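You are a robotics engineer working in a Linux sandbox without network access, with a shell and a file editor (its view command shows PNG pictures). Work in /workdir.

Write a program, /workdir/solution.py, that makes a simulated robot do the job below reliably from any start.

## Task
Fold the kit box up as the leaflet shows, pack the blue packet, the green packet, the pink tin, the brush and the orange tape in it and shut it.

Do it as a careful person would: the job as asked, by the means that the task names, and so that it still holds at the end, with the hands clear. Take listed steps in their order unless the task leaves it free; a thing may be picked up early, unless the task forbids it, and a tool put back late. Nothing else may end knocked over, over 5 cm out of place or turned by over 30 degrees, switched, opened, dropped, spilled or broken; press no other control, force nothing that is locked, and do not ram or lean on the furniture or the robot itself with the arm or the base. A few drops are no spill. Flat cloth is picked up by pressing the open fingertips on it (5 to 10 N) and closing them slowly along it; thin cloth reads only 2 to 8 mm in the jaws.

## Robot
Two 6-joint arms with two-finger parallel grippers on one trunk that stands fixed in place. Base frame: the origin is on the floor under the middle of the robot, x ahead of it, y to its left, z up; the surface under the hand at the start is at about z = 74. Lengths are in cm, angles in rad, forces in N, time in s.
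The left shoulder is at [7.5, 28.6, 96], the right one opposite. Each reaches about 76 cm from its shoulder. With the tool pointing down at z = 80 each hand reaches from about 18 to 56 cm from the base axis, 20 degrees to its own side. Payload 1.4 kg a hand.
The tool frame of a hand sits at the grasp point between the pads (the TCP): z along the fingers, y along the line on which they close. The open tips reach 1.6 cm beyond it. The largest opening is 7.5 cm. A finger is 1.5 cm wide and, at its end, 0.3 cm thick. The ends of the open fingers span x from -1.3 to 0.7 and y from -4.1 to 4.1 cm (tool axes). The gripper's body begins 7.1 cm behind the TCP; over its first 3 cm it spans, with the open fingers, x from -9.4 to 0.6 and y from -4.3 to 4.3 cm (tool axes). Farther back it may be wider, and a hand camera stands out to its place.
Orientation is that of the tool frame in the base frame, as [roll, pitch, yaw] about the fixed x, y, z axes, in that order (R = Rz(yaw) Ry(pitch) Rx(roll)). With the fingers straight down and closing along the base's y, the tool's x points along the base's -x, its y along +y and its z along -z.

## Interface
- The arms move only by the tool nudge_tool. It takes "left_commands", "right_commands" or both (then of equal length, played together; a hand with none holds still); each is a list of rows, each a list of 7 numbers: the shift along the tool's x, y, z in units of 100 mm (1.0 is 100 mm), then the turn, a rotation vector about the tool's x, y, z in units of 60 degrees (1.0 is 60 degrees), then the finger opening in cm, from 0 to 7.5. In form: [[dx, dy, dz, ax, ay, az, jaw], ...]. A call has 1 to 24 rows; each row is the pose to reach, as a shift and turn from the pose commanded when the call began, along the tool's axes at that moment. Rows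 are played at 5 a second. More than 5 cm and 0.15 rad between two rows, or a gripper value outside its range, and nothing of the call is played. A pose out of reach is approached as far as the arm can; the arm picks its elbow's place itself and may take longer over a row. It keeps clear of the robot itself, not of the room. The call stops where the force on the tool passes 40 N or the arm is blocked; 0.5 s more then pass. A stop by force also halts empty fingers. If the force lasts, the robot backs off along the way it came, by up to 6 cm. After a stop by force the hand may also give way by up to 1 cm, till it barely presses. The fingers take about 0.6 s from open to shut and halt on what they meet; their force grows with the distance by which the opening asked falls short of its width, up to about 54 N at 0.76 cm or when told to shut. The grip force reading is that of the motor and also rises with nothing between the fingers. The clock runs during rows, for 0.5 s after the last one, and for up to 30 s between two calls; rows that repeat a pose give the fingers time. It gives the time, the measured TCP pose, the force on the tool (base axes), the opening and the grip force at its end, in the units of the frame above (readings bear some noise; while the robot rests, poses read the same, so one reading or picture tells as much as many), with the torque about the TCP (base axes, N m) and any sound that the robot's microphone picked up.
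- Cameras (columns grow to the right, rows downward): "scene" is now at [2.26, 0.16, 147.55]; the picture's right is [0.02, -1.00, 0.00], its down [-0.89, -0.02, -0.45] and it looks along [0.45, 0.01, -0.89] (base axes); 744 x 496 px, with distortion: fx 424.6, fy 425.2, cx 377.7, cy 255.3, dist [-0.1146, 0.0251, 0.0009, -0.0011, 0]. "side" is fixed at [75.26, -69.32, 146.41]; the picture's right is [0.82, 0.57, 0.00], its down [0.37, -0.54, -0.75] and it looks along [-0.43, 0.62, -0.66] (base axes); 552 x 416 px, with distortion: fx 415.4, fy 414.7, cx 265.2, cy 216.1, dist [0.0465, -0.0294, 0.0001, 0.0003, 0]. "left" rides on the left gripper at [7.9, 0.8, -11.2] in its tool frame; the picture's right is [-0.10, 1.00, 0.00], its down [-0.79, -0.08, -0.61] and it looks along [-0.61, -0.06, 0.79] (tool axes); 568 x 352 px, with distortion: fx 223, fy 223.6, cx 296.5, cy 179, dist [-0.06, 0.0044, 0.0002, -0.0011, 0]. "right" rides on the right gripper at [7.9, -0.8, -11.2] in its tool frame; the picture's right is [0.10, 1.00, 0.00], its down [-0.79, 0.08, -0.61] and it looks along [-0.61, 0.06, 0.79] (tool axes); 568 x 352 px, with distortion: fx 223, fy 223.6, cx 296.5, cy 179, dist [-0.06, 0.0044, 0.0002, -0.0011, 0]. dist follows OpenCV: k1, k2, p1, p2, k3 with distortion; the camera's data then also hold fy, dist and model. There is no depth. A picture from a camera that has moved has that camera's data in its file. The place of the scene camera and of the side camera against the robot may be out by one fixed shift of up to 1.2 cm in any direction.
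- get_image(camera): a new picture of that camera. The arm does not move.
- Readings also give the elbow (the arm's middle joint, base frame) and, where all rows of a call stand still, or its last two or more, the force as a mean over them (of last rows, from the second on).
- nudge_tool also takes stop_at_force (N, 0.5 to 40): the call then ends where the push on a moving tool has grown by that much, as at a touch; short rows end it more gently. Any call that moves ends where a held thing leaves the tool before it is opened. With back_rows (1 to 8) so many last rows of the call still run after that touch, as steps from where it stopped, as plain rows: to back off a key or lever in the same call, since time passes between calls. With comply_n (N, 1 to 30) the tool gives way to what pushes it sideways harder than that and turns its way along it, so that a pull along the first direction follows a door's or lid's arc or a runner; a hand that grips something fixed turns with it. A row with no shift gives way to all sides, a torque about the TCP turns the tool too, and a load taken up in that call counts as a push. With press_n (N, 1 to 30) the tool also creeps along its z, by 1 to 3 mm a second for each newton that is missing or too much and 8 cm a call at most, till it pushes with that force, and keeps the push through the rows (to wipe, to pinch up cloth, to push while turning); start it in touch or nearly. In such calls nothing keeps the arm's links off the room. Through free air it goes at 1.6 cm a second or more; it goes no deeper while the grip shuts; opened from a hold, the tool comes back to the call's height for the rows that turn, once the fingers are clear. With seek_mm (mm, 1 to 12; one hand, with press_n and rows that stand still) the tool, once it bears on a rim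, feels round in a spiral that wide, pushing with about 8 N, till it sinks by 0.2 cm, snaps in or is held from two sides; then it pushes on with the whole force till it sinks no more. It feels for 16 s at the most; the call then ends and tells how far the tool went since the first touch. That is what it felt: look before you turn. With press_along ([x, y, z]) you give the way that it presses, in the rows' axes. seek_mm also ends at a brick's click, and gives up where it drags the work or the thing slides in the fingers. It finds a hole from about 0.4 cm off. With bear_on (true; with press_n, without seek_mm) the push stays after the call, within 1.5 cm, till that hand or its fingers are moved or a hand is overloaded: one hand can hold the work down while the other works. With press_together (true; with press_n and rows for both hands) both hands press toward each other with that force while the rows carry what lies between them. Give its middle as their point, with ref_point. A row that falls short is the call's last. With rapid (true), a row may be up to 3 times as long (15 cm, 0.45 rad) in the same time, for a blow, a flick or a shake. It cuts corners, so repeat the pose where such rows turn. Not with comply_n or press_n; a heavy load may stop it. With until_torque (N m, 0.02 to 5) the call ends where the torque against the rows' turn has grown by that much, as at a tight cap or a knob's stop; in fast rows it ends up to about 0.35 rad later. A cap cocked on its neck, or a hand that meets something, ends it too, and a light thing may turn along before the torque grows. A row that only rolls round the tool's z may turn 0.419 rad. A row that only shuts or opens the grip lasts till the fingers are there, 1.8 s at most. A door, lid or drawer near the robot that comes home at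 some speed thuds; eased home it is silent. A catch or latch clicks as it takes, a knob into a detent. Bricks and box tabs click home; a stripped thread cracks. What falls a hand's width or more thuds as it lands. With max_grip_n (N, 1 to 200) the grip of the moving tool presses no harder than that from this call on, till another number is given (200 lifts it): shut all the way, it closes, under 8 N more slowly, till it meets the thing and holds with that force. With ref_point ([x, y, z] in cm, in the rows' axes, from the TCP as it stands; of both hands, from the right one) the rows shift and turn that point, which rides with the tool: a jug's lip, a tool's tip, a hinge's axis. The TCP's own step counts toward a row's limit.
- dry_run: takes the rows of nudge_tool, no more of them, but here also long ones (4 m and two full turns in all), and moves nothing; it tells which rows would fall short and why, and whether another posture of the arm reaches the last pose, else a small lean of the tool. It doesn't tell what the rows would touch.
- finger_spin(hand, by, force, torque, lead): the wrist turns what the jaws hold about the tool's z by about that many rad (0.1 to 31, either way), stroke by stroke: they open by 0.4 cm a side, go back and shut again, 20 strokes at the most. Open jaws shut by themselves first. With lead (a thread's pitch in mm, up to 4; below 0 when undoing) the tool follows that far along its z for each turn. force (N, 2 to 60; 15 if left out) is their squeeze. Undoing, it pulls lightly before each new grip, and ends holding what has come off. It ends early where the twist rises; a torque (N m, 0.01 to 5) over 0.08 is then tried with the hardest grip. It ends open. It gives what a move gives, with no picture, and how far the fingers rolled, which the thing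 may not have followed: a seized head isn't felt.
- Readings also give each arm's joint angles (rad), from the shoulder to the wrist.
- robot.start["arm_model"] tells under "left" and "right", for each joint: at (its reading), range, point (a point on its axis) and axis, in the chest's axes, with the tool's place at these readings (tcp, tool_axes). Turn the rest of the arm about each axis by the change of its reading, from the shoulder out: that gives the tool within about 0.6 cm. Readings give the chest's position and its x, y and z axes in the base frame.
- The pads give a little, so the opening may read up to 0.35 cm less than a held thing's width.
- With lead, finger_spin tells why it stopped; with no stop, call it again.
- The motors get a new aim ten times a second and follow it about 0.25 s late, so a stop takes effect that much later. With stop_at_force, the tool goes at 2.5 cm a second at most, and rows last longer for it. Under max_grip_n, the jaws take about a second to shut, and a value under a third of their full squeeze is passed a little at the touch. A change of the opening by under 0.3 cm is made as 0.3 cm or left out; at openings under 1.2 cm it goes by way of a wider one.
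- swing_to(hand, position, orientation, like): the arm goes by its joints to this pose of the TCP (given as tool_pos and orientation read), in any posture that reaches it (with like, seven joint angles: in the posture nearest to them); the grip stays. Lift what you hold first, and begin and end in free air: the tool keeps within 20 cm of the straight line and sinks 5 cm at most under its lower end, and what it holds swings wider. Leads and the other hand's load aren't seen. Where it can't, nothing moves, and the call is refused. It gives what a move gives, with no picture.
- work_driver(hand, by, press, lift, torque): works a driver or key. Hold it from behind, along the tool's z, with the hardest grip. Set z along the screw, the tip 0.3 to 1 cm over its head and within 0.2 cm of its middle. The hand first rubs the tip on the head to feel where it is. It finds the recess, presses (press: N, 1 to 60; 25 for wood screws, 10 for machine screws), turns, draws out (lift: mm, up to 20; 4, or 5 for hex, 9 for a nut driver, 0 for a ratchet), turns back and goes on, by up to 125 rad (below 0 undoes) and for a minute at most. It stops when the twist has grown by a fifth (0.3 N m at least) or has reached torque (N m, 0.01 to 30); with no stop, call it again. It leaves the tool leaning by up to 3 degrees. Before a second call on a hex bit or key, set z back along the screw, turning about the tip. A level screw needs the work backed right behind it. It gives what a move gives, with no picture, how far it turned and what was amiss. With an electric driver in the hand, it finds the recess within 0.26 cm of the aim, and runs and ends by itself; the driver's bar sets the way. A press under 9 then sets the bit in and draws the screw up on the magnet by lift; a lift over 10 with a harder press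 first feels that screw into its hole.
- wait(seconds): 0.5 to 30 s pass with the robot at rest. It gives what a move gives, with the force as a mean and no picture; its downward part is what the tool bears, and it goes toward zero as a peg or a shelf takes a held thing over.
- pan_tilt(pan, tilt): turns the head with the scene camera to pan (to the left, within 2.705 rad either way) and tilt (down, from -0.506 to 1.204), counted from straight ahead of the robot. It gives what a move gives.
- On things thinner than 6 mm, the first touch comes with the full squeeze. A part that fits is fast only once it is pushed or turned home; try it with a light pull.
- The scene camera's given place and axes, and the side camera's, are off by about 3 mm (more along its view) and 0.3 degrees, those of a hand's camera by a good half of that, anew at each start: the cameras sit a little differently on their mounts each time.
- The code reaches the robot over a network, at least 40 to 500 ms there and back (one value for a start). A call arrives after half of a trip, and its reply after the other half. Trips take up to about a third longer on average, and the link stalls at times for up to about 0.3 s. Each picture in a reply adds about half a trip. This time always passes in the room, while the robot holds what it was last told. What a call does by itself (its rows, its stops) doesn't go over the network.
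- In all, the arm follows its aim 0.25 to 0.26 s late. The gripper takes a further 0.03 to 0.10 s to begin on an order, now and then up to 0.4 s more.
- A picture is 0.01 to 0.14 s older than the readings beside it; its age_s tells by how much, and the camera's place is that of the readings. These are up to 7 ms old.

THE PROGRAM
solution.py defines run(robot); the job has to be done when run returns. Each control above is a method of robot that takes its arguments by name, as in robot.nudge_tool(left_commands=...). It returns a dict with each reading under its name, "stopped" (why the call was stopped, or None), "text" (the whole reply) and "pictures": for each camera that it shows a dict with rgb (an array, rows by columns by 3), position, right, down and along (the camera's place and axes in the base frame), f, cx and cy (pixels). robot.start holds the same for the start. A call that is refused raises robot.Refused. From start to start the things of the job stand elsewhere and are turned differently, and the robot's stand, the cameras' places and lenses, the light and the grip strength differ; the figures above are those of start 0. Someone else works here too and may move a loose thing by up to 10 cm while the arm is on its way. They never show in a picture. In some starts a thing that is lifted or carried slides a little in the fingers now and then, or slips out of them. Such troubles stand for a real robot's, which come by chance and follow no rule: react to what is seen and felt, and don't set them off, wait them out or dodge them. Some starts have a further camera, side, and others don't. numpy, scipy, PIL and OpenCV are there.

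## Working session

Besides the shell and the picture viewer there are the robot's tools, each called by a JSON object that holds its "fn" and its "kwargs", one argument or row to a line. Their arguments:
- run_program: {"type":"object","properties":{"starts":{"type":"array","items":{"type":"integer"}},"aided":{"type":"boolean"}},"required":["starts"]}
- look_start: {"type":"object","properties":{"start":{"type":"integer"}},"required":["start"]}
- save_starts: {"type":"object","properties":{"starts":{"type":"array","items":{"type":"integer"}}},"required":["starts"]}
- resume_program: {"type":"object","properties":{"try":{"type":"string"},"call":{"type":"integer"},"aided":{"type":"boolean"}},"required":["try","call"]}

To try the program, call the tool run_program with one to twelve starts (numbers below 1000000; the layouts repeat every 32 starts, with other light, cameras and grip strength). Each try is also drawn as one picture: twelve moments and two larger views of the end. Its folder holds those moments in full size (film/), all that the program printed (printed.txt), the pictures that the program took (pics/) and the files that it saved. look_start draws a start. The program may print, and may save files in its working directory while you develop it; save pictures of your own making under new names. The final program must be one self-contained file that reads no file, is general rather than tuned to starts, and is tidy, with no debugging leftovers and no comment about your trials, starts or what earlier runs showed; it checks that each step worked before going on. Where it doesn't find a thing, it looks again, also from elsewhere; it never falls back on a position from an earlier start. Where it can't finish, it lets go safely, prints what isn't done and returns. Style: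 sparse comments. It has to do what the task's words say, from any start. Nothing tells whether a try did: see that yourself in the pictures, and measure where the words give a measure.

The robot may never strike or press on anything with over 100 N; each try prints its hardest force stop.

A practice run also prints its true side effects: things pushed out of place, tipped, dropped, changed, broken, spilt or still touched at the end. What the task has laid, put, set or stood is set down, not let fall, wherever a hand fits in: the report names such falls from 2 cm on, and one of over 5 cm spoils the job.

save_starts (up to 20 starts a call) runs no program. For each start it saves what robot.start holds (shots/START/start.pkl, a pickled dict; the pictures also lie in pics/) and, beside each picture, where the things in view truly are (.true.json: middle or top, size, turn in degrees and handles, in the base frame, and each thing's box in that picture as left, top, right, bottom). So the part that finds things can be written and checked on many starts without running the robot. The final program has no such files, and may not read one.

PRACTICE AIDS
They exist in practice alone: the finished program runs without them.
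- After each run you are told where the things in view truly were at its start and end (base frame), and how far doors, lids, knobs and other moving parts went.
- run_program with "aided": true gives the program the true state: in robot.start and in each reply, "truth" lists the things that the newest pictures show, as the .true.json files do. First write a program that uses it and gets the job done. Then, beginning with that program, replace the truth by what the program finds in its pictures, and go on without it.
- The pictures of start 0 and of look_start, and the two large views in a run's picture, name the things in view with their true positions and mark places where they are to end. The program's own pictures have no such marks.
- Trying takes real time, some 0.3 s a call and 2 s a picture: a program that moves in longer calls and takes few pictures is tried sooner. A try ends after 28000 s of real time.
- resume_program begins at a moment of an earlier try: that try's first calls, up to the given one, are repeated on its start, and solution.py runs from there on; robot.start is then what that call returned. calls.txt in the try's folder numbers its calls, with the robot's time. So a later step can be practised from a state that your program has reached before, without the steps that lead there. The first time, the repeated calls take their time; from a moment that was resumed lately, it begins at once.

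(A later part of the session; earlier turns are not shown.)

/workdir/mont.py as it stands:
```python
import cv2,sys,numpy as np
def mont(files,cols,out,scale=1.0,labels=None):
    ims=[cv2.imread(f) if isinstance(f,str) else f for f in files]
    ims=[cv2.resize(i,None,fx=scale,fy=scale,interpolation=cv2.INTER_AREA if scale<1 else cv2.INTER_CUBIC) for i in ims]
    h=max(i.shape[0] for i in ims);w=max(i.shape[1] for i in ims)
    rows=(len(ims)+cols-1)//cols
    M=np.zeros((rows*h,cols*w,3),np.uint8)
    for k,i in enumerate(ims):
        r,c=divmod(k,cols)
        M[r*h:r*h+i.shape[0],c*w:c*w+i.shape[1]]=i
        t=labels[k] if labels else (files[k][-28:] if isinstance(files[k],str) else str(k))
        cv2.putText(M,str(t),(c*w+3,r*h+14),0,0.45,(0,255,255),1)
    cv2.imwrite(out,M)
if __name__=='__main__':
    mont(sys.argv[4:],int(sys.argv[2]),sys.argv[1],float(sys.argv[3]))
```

View /workdir/v/a.png

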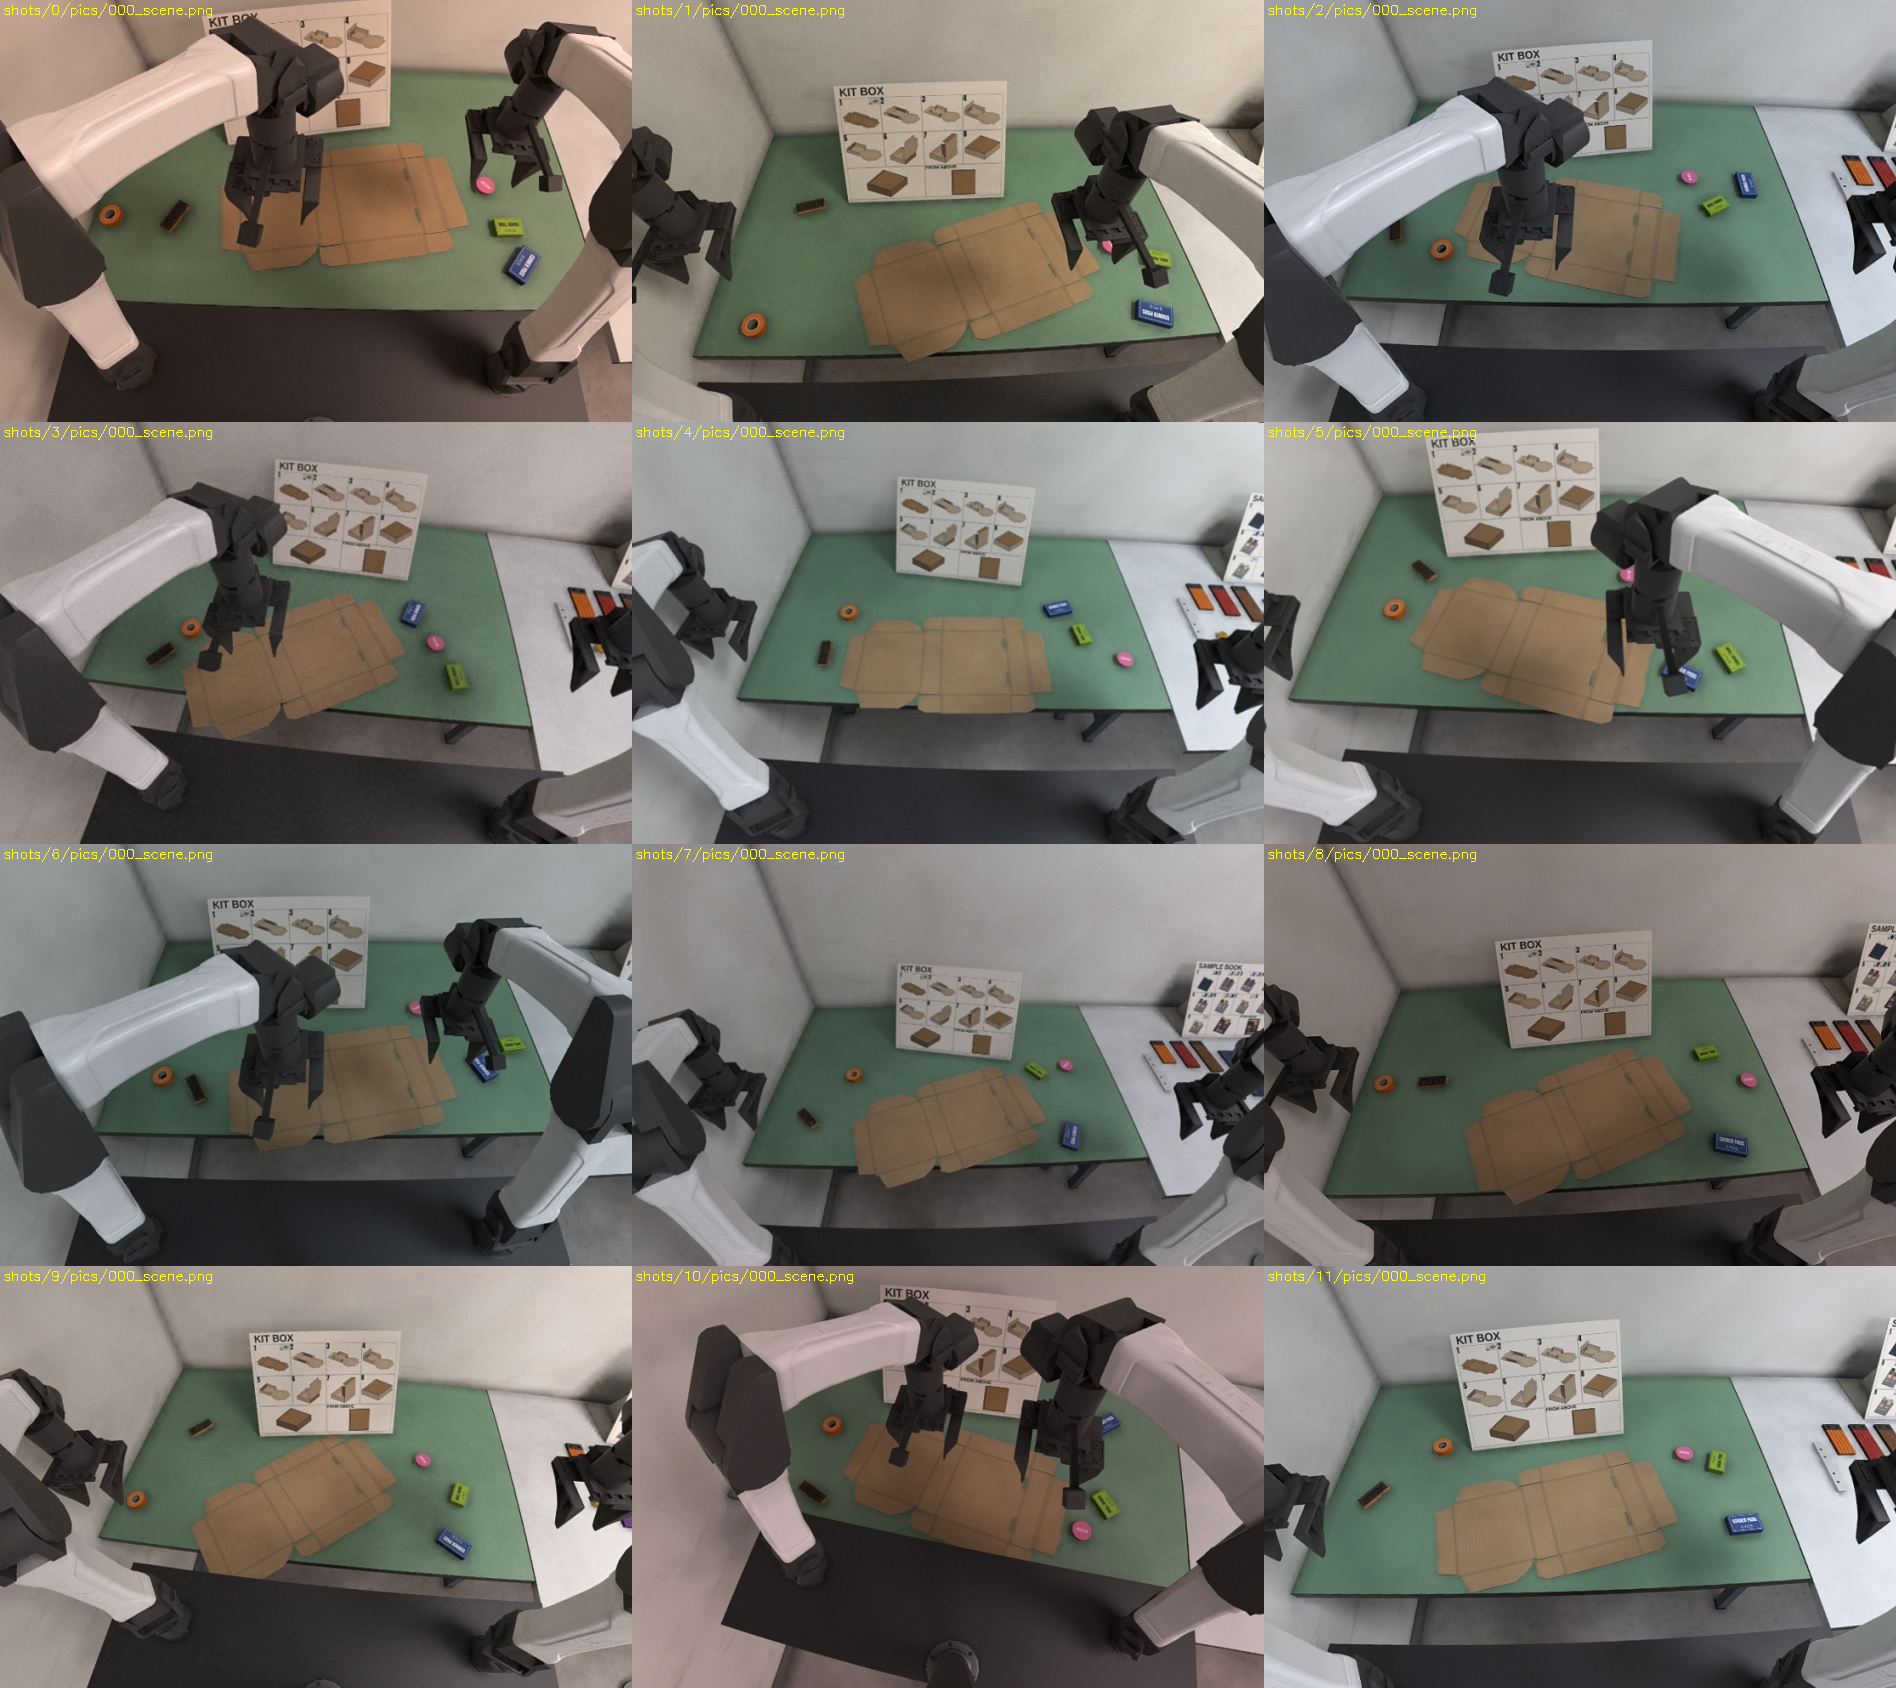

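```bash
cd /workdir; python3 mont.py v/a.png 4 0.6 shots/{12,13,14,15,16,17,18,19,20,21,22,23,24,25,26,27,28,29,30,31}/pics/000_scene.png
python3 - <<'E'
import json,glob
for s in [0,4,30]:
    T={}
    for f in glob.glob(f'shots/{s}/pics/*.true.json'):
        for t in json.load(open(f))['things']: T[t['name']]=t
    for n,t in T.items():
        if n.startswith('kit'): print(s,{k:v for k,v in t.items() if k!='box'})
E
```

```text
0 {'name': 'kit box', 'centre': [44.8, -12.1, 74.1], 'size': [20.3, 18.3, 0.3], 'yaw': 9.0, 'tilt': 0, 'foot_top_z': [74.0, 74.3]}
0 {'name': 'kit box inside', 'top': [44.8, -11.9, 74.3], 'size': [17.6, 14.6], 'yaw': 9.0}
0 {'name': 'kit box left front ear', 'centre': [34.1, -25.6, 74.1], 'handles': [[35.4, -27.7, 74.1]], 'moves': 'turns', 'axis': [-0.99, -0.15, 0.0], 'pivot': [33.6, -22.7, 74.1], 'now': -0.0, 'shut_open': [90.0, 0.0]}
0 {'name': 'kit box inner wall', 'centre': [47.5, -29.3, 74.1], 'handles': [[47.8, -31.0, 74.1]], 'moves': 'turns', 'axis': [-0.99, -0.15, 0.0], 'pivot': [47.1, -26.8, 74.1], 'now': -0.0, 'shut_open': [90.0, 0.0]}
0 {'name': 'kit box wall top', 'centre': [47.1, -26.5, 74.1], 'moves': 'turns', 'axis': [-0.99, -0.15, 0.0], 'pivot': [47.0, -26.1, 74.1], 'now': -0.0, 'shut_open': [90.0, 0.0]}
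0 {'name': 'kit box front wall', 'centre': [46.6, -23.6, 74.1], 'moves': 'turns', 'axis': [-0.99, -0.15, 0.0], 'pivot': [46.2, -21.1, 74.1], 'now': -0.0, 'shut_open': [90.0, 0.0]}
0 {'name': 'kit box left lid wing', 'centre': [29.7, 9.1, 74.1], 'handles': [[28.0, 10.1, 74.1]], 'moves': 'turns', 'axis': [-0.15, 0.99, 0.0], 'pivot': [31.7, 9.1, 74.1], 'now': 0.0, 'shut_open': [90.0, 0.0]}
0 {'name': 'kit box left side', 'centre': [32.3, -14.0, 74.1], 'moves': 'turns', 'axis': [-0.15, 0.99, 0.0], 'pivot': [34.8, -13.6, 74.1], 'now': 0.0, 'shut_open': [90.0, 0.0]}
0 {'name': 'kit box left back ear', 'centre': [30.5, -2.5, 74.1], 'handles': [[31.2, -0.1, 74.1]], 'moves': 'turns', 'axis': [0.99, 0.15, 0.0], 'pivot': [30.9, -5.3, 74.1], 'now': 0.0, 'shut_open': [90.0, 0.0]}
0 {'name': 'kit box lid', 'centre': [41.3, 10.6, 74.1], 'moves': 'turns', 'axis': [0.99, 0.15, 0.0], 'pivot': [42.7, 2.0, 74.1], 'now': 0.0, 'shut_open': [90.0, 0.0]}
0 {'name': 'kit box back wall', 'centre': [43.0, -0.5, 74.1], 'moves': 'turns', 'axis': [0.99, 0.15, 0.0], 'pivot': [43.4, -3.0, 74.1], 'now': -0.0, 'shut_open': [90.0, 0.0]}
4 {'name': 'kit box', 'centre': [47.6, -4.0, 74.1], 'size': [20.3, 18.3, 0.3], 'yaw': 2.0, 'tilt': 0, 'foot_top_z': [74.0, 74.3]}
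4 {'name': 'kit box inside', 'top': [47.6, -3.8, 74.3], 'size': [17.6, 14.6], 'yaw': 2.0}
4 {'name': 'kit box lid flap', 'centre': [46.7, 29.7, 74.1], 'handles': [[46.7, 31.0, 74.1]], 'moves': 'turns', 'axis': [1.0, 0.03, 0.0], 'pivot': [46.8, 27.5, 74.1], 'now': 0.0, 'shut_open': [90.0, 0.0]}
4 {'name': 'kit box left lid wing', 'centre': [35.3, 18.9, 74.1], 'handles': [[33.8, 20.1, 74.1]], 'moves': 'turns', 'axis': [-0.03, 1.0, 0.0], 'pivot': [37.3, 18.7, 74.1], 'now': 0.0, 'shut_open': [90.0, 0.0]}
4 {'name': 'kit box lid', 'centre': [47.0, 18.9, 74.1], 'moves': 'turns', 'axis': [1.0, 0.03, 0.0], 'pivot': [47.3, 10.2, 74.1], 'now': 0.0, 'shut_open': [90.0, 0.0]}
4 {'name': 'kit box left front ear', 'centre': [35.3, -16.1, 74.1], 'handles': [[36.3, -18.3, 74.1]], 'moves': 'turns', 'axis': [-1.0, -0.03, 0.0], 'pivot': [35.1, -13.2, 74.1], 'now': -0.0, 'shut_open': [90.0, 0.0]}
4 {'name': 'kit box inner wall', 'centre': [48.1, -21.5, 74.1], 'handles': [[48.1, -23.2, 74.1]], 'moves': 'turns', 'axis': [-1.0, -0.03, 0.0], 'pivot': [48.0, -18.9, 74.1], 'now': -0.0, 'shut_open': [90.0, 0.0]}
4 {'name': 'kit box right lid wing', 'centre': [58.7, 19.6, 74.1], 'handles': [[60.2, 20.8, 74.1]], 'moves': 'turns', 'axis': [0.03, -1.0, 0.0], 'pivot': [56.7, 19.2, 74.1], 'now': 0.0, 'shut_open': [90.0, 0.0]}
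4 {'name': 'kit box wall top', 'centre': [48.0, -18.6, 74.1], 'moves': 'turns', 'axis': [-1.0, -0.03, 0.0], 'pivot': [48.0, -18.3, 74.1], 'now': -0.0, 'shut_open': [90.0, 0.0]}
30 {'name': 'kit box', 'centre': [46.6, 8.4, 74.1], 'size': [20.3, 18.3, 0.3], 'yaw': -176.0, 'tilt': 0, 'foot_top_z': [74.0, 74.3]}
30 {'name': 'kit box inside', 'top': [46.7, 8.2, 74.3], 'size': [17.6, 14.6], 'yaw': -176.0}
30 {'name': 'kit box lid flap', 'centre': [48.7, -25.3, 74.1], 'handles': [[48.8, -26.6, 74.1]], 'moves': 'turns', 'axis': [-1.0, -0.06, 0.0], 'pivot': [48.6, -23.1, 74.1], 'now': 0.0, 'shut_open': [90.0, 0.0]}
30 {'name': 'kit box inner wall', 'centre': [45.6, 25.8, 74.1], 'handles': [[45.5, 27.5, 74.1]], 'moves': 'turns', 'axis': [1.0, 0.06, 0.0], 'pivot': [45.7, 23.3, 74.1], 'now': -0.0, 'shut_open': [90.0, 0.0]}
30 {'name': 'kit box wall top', 'centre': [45.7, 22.9, 74.1], 'moves': 'turns', 'axis': [1.0, 0.06, 0.0], 'pivot': [45.8, 22.6, 74.1], 'now': -0.0, 'shut_open': [90.0, 0.0]}
30 {'name': 'kit box right front ear', 'centre': [33.2, 19.3, 74.1], 'handles': [[33.5, 21.6, 74.1]], 'moves': 'turns', 'axis': [1.0, 0.06, 0.0], 'pivot': [33.3, 16.4, 74.1], 'now': -0.0, 'shut_open': [90.0, 0.0]}
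30 {'name': 'kit box right lid wing', 'centre': [36.4, -15.6, 74.1], 'handles': [[35.0, -16.9, 74.1]], 'moves': 'turns', 'axis': [-0.06, 1.0, 0.0], 'pivot': [38.4, -15.1, 74.1], 'now': 0.0, 'shut_open': [90.0, 0.0]}
30 {'name': 'kit box front wall', 'centre': [45.9, 20.1, 74.1], 'moves': 'turns', 'axis': [1.0, 0.06, 0.0], 'pivot': [46.1, 17.5, 74.1], 'now': -0.0, 'shut_open': [90.0, 0.0]}
30 {'name': 'kit box lid', 'centre': [48.1, -14.5, 74.1], 'moves': 'turns', 'axis': [-1.0, -0.06, 0.0], 'pivot': [47.5, -5.9, 74.1], 'now': 0.0, 'shut_open': [90.0, 0.0]}
```

View /workdir/v/a.png

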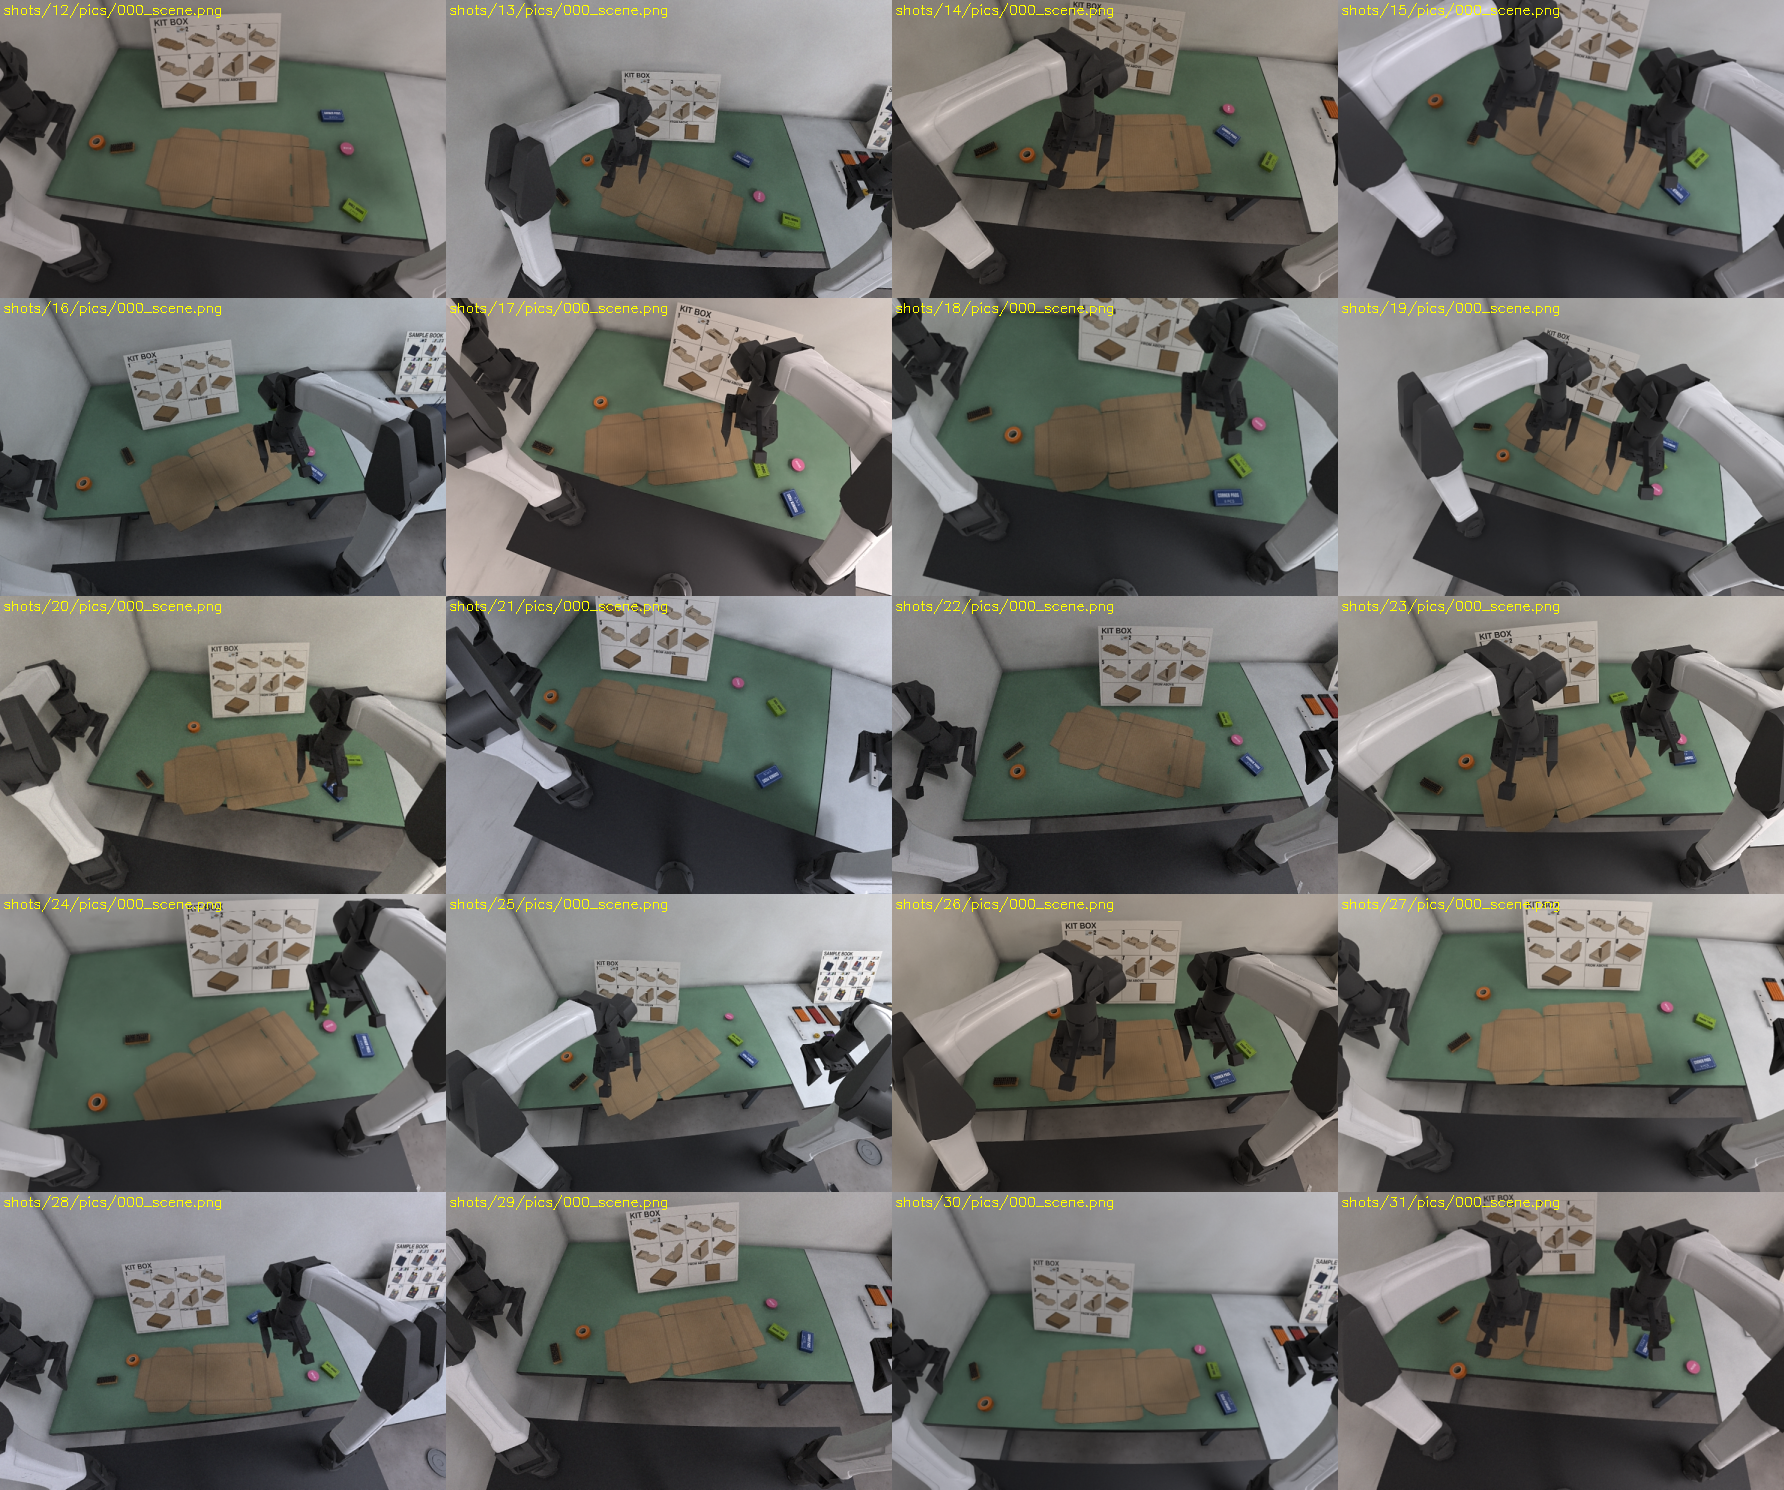

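```bash
cd /workdir; cat > cam.py <<'E'
import numpy as np, cv2, json, pickle, glob
def project(p,P):
    P=np.asarray(P,float); d=P-np.asarray(p['position'])
    x=d@np.asarray(p['right']); y=d@np.asarray(p['down']); z=d@np.asarray(p['along'])
    x=x/z;y=y/z;k1,k2,p1,p2,k3=p['dist'];r=x*x+y*y
    g=1+k1*r+k2*r*r+k3*r**3
    xd=x*g+2*p1*x*y+p2*(r+2*x*x); yd=y*g+p1*(r+2*y*y)+2*p2*x*y
    return np.stack([p['f']*xd+p['cx'],p['fy']*yd+p['cy']],-1)
def truth(s):
    T={}
    for f in glob.glob(f'shots/{s}/pics/*.true.json'):
        for t in json.load(open(f))['things']: T[t['name']]=t
    return T
def start(s): return pickle.load(open(f'shots/{s}/start.pkl','rb'))
E
python3 - <<'E'
from cam import *
im=cv2.imread('shots/24/pics/000_scene.png')[0:185,295:545]
im2=cv2.imread('shots/27/pics/000_scene.png')[0:185,295:545]
cv2.imwrite('v/a.png',np.vstack([cv2.resize(i,None,fx=5,fy=5,interpolation=cv2.INTER_LANCZOS4) for i in (im,im2)]))
acc=[]
for s in [1,4,8,9,11,12,22,24,27,29]:
    d=start(s);T=truth(s);b=T['kit box'];a=np.radians(b['yaw']);p=d['pictures']['scene']
    u,v=np.meshgrid(np.arange(-25,42,.04),np.arange(-18,18,.04))
    P=np.stack([b['centre'][0]+np.cos(a)*(-v)-np.sin(a)*u,b['centre'][1]+np.sin(a)*(-v)+np.cos(a)*u,74.3+0*u],-1)
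    m=project(p,P).astype(np.float32)
    acc.append(cv2.remap(p['rgb'][...,::-1],m[...,0],m[...,1],cv2.INTER_CUBIC))
from mont import mont
mont(acc[:8],2,'v/b.png',0.55)
E
```

```text
(no output)
```

View /workdir/v/a.png

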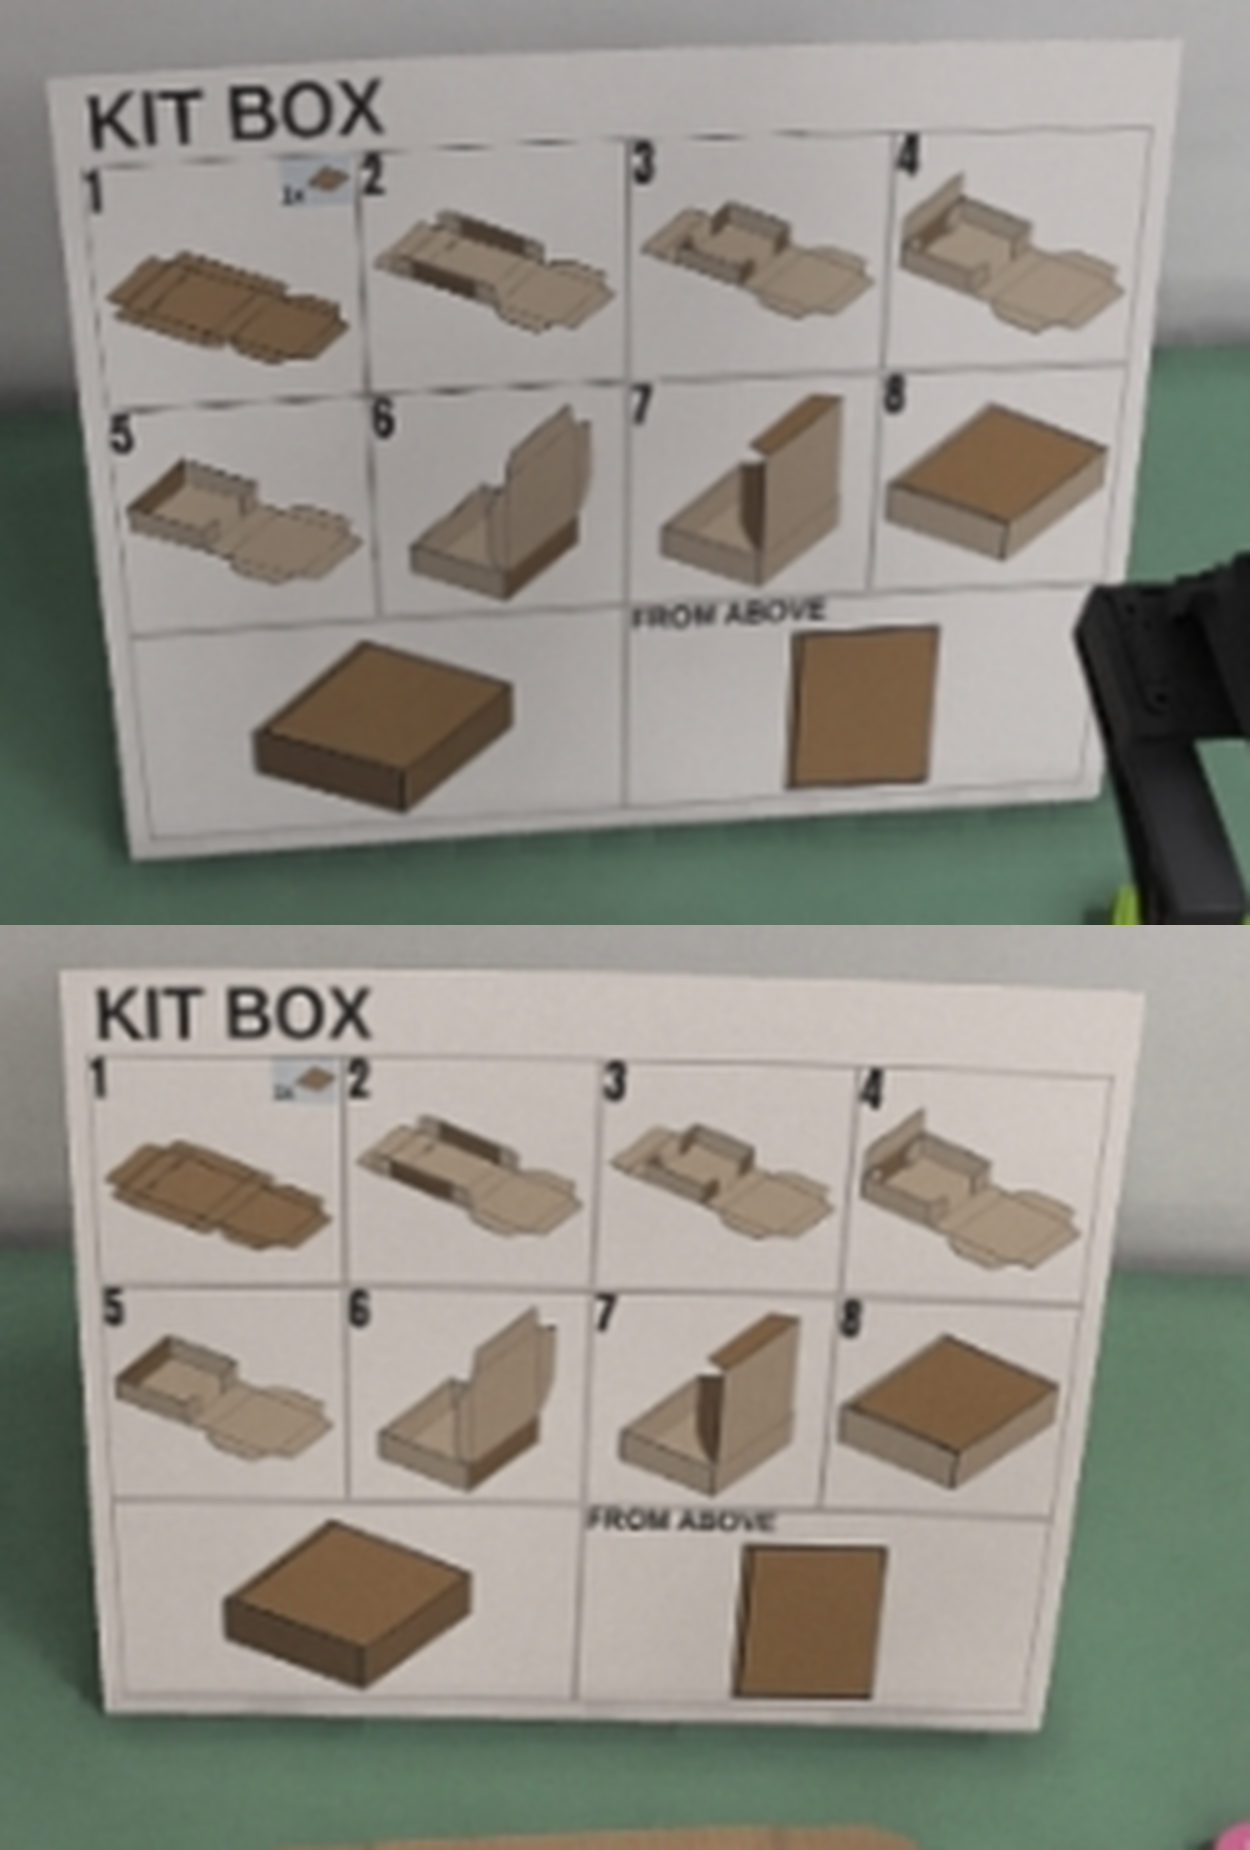

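View /workdir/v/b.png

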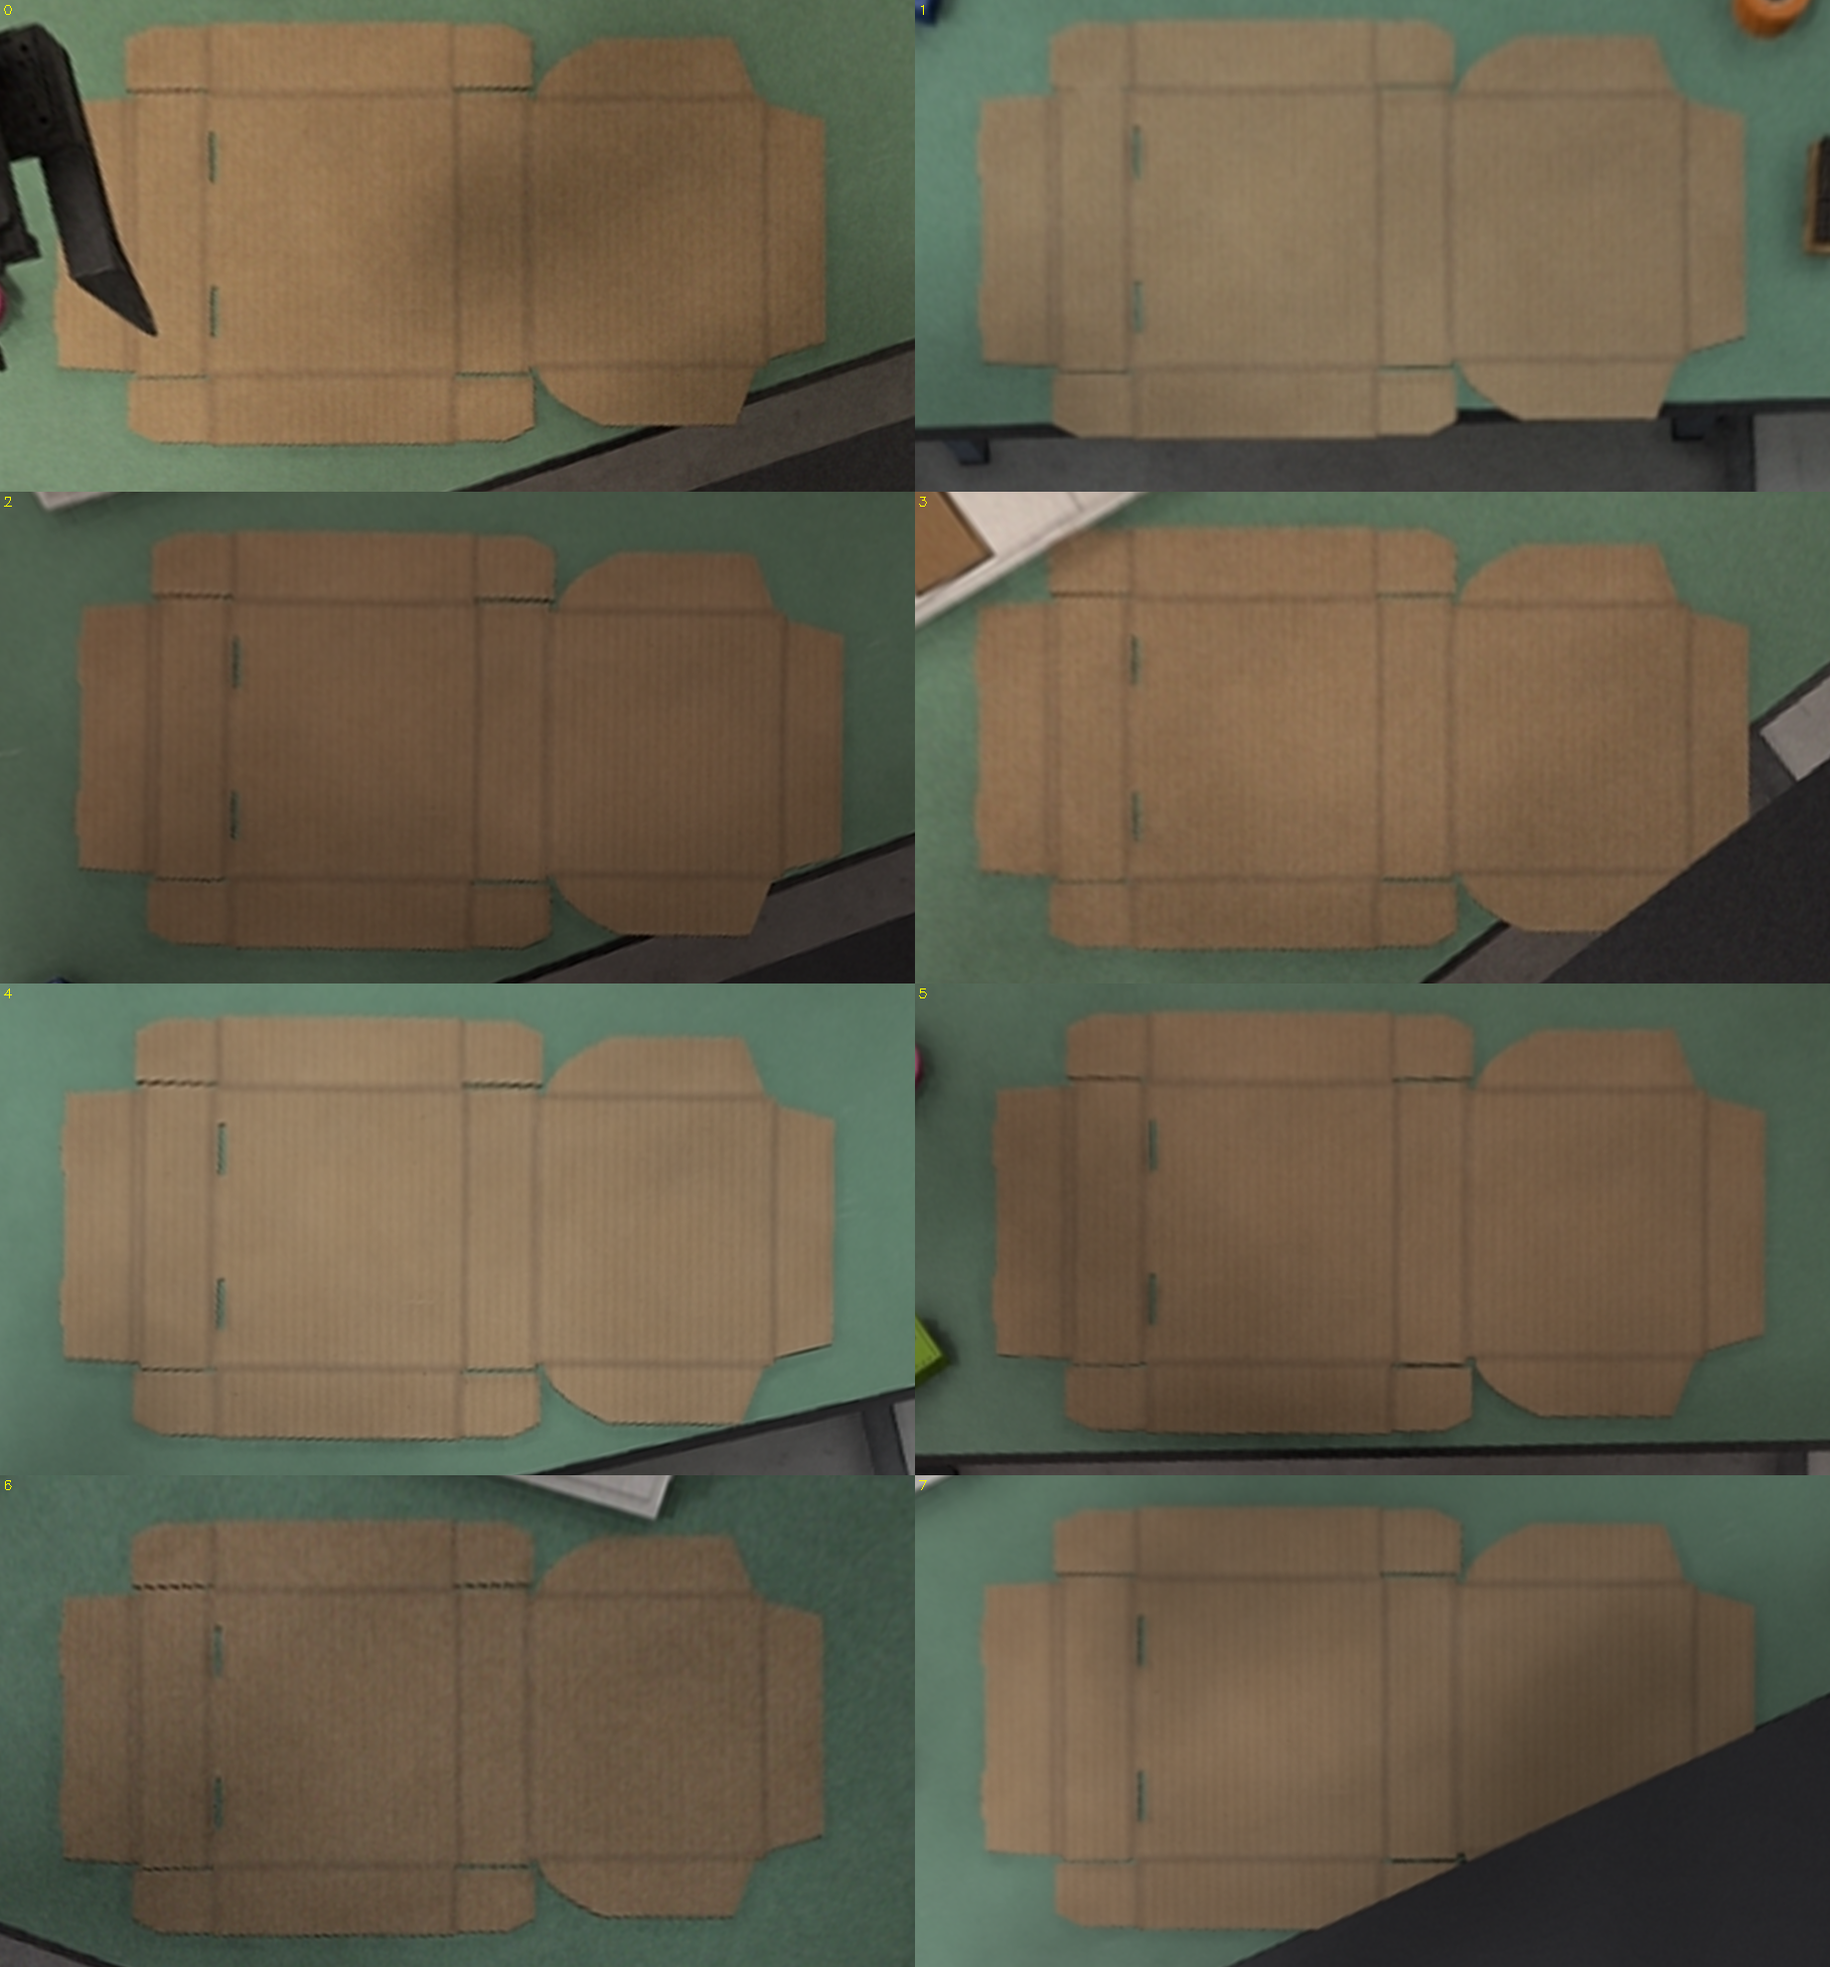

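```bash
cd /workdir; cat > lib0.py <<'E'
import time
import numpy as np
import cv2
from scipy.spatial.transform import Rotation as Rot

def rotv(v): return Rot.from_rotvec(v).as_matrix()
def logr(R): return Rot.from_matrix(R).as_rotvec()
def unit(v):
    v=np.asarray(v,float); return v/np.linalg.norm(v)
def frame(z,x):
    z=unit(z); x=np.asarray(x,float); x=unit(x-z*(x@z)); return np.c_[x,np.cross(z,x),z]

class Kin:
    J=[0,1,3,4,5,6]
    def __init__(s,m,chest):
        s.q0=np.array(m['at'])[s.J]; s.lo,s.hi=np.array(m['range'])[s.J].T
        s.pt=np.array(m['point'])[s.J]+chest; s.ax=np.array([unit(m['axis'][j]) for j in s.J])
        s.p0=np.array(m['tcp'])+chest
        s.R0=Rot.from_matrix(np.array(m['tool_axes']).T).as_matrix()
        s.K=[np.array([[0,-a[2],a[1]],[a[2],0,-a[0]],[-a[1],a[0],0]]) for a in s.ax]
    def fk(s,q,full=False):
        R=np.eye(3); t=np.zeros(3); P=[];A=[]
        for i in range(6):
            P.append(R@s.pt[i]+t); A.append(R@s.ax[i])
            d=q[i]-s.q0[i]; K=s.K[i]; Q=np.eye(3)+np.sin(d)*K+(1-np.cos(d))*K@K
            t=t+R@(s.pt[i]-Q@s.pt[i]); R=R@Q
        p=R@s.p0+t; R=R@s.R0
        return (p,R,np.array(P),np.array(A)) if full else (p,R)
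    def ik(s,p,R,q,n=40):
        q=np.array(q,float)
        for _ in range(n):
            pc,Rc,P,A=s.fk(q,True)
            e=np.r_[p-pc,20*logr(R@Rc.T)]
            if e@e<1e-4: break
            Jm=np.r_[np.cross(A,pc-P).T,20*A.T]
            d=np.linalg.solve(Jm.T@Jm+2*np.eye(6),Jm.T@e)
            q=np.clip(q+d*min(1,.5/max(abs(d).max(),1e-9)),s.lo,s.hi)
        return q,np.linalg.norm(e)
E
cat > e1.py <<'E'
def pose(r,h): return np.array(r[h+'_tool_pos']),Rot.from_euler('xyz',r[h+'_orientation']).as_matrix()
def run(robot):
    r=robot.start
    cmd={h:pose(r,h) for h in ('left','right')}
    def go(h,p,R,jaw,**kw):
        p0,R0=cmd[h]; p=np.array(p,float); w=logr(R0.T@R); d=R0.T@(p-p0)
        n=int(max(np.linalg.norm(d)/3,np.linalg.norm(w)/.12))+1
        if n>22:
            go(h,(p+p0)/2,R0@rotv(w/2),jaw); return go(h,p,R,jaw,**kw)
        rows=[list(d*k/n/10)+list(w*k/n/(np.pi/3))+[jaw] for k in range(1,n+1)]
        t=time.time()
        r=robot.nudge_tool(**{h+'_commands':rows+rows[-1:]},**kw)
        cmd[h]=(p,R); pm,Rm=pose(r,h)
        print(h,'err',np.round(pm-p,2),np.round(np.degrees(logr(Rm@R.T)),2),r['stopped'],r[h+'_contact_force'],r['clock'],round(time.time()-t,2),list(r.get('pictures',{})))
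        return r
    print(robot.dry_run(right_commands=[[0,0,0,0,0,0,7.5],[0,0,9,0,0,0,7.5]]))
    r=go('left',[35,12,100],frame([.5,-.6,-.6],[-1,0,-1]),7.5)
    print(r['text']); print(r.keys())
    r=go('right',[30,-8,118],frame([.4,1,0],[0,0,-1]),7.5)
    t=time.time();r=robot.get_image(camera='scene');print(time.time()-t,r['text'],r.keys())
    r=go('right',[30,0,120],frame([.1,1,0],[-1,0,-.5]),7.5)
    robot.get_image(camera='scene')
    r=go('right',[30,0,120],frame([.1,1,0],[-1,0,-.5]),0)
    robot.get_image(camera='scene')
    r=go('right',[25,0,120],frame([.1,1,0],[.5,0,-1]),0)
    robot.get_image(camera='scene')
    r=go('right',[25,0,120],frame([.1,1,0],[.5,0,-1]),7.5)
    robot.get_image(camera='scene')
    robot.get_image(camera='right')
E
cat lib0.py e1.py > solution.py; python3 -c "import numba" ; python3 -c "import matplotlib; print('mpl')"; which gcc
```

```text
Traceback (most recent call last):
  File "<string>", line 1, in <module>
    import numba
ModuleNotFoundError: No module named 'numba'
Traceback (most recent call last):
  File "<string>", line 1, in <module>
    import matplotlib; print('mpl')
    ^^^^^^^^^^^^^^^^^
ModuleNotFoundError: No module named 'matplotlib'
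which: no gcc in (/usr/local/sbin:/usr/local/bin:/usr/sbin:/usr/bin:/sbin:/bin)
```

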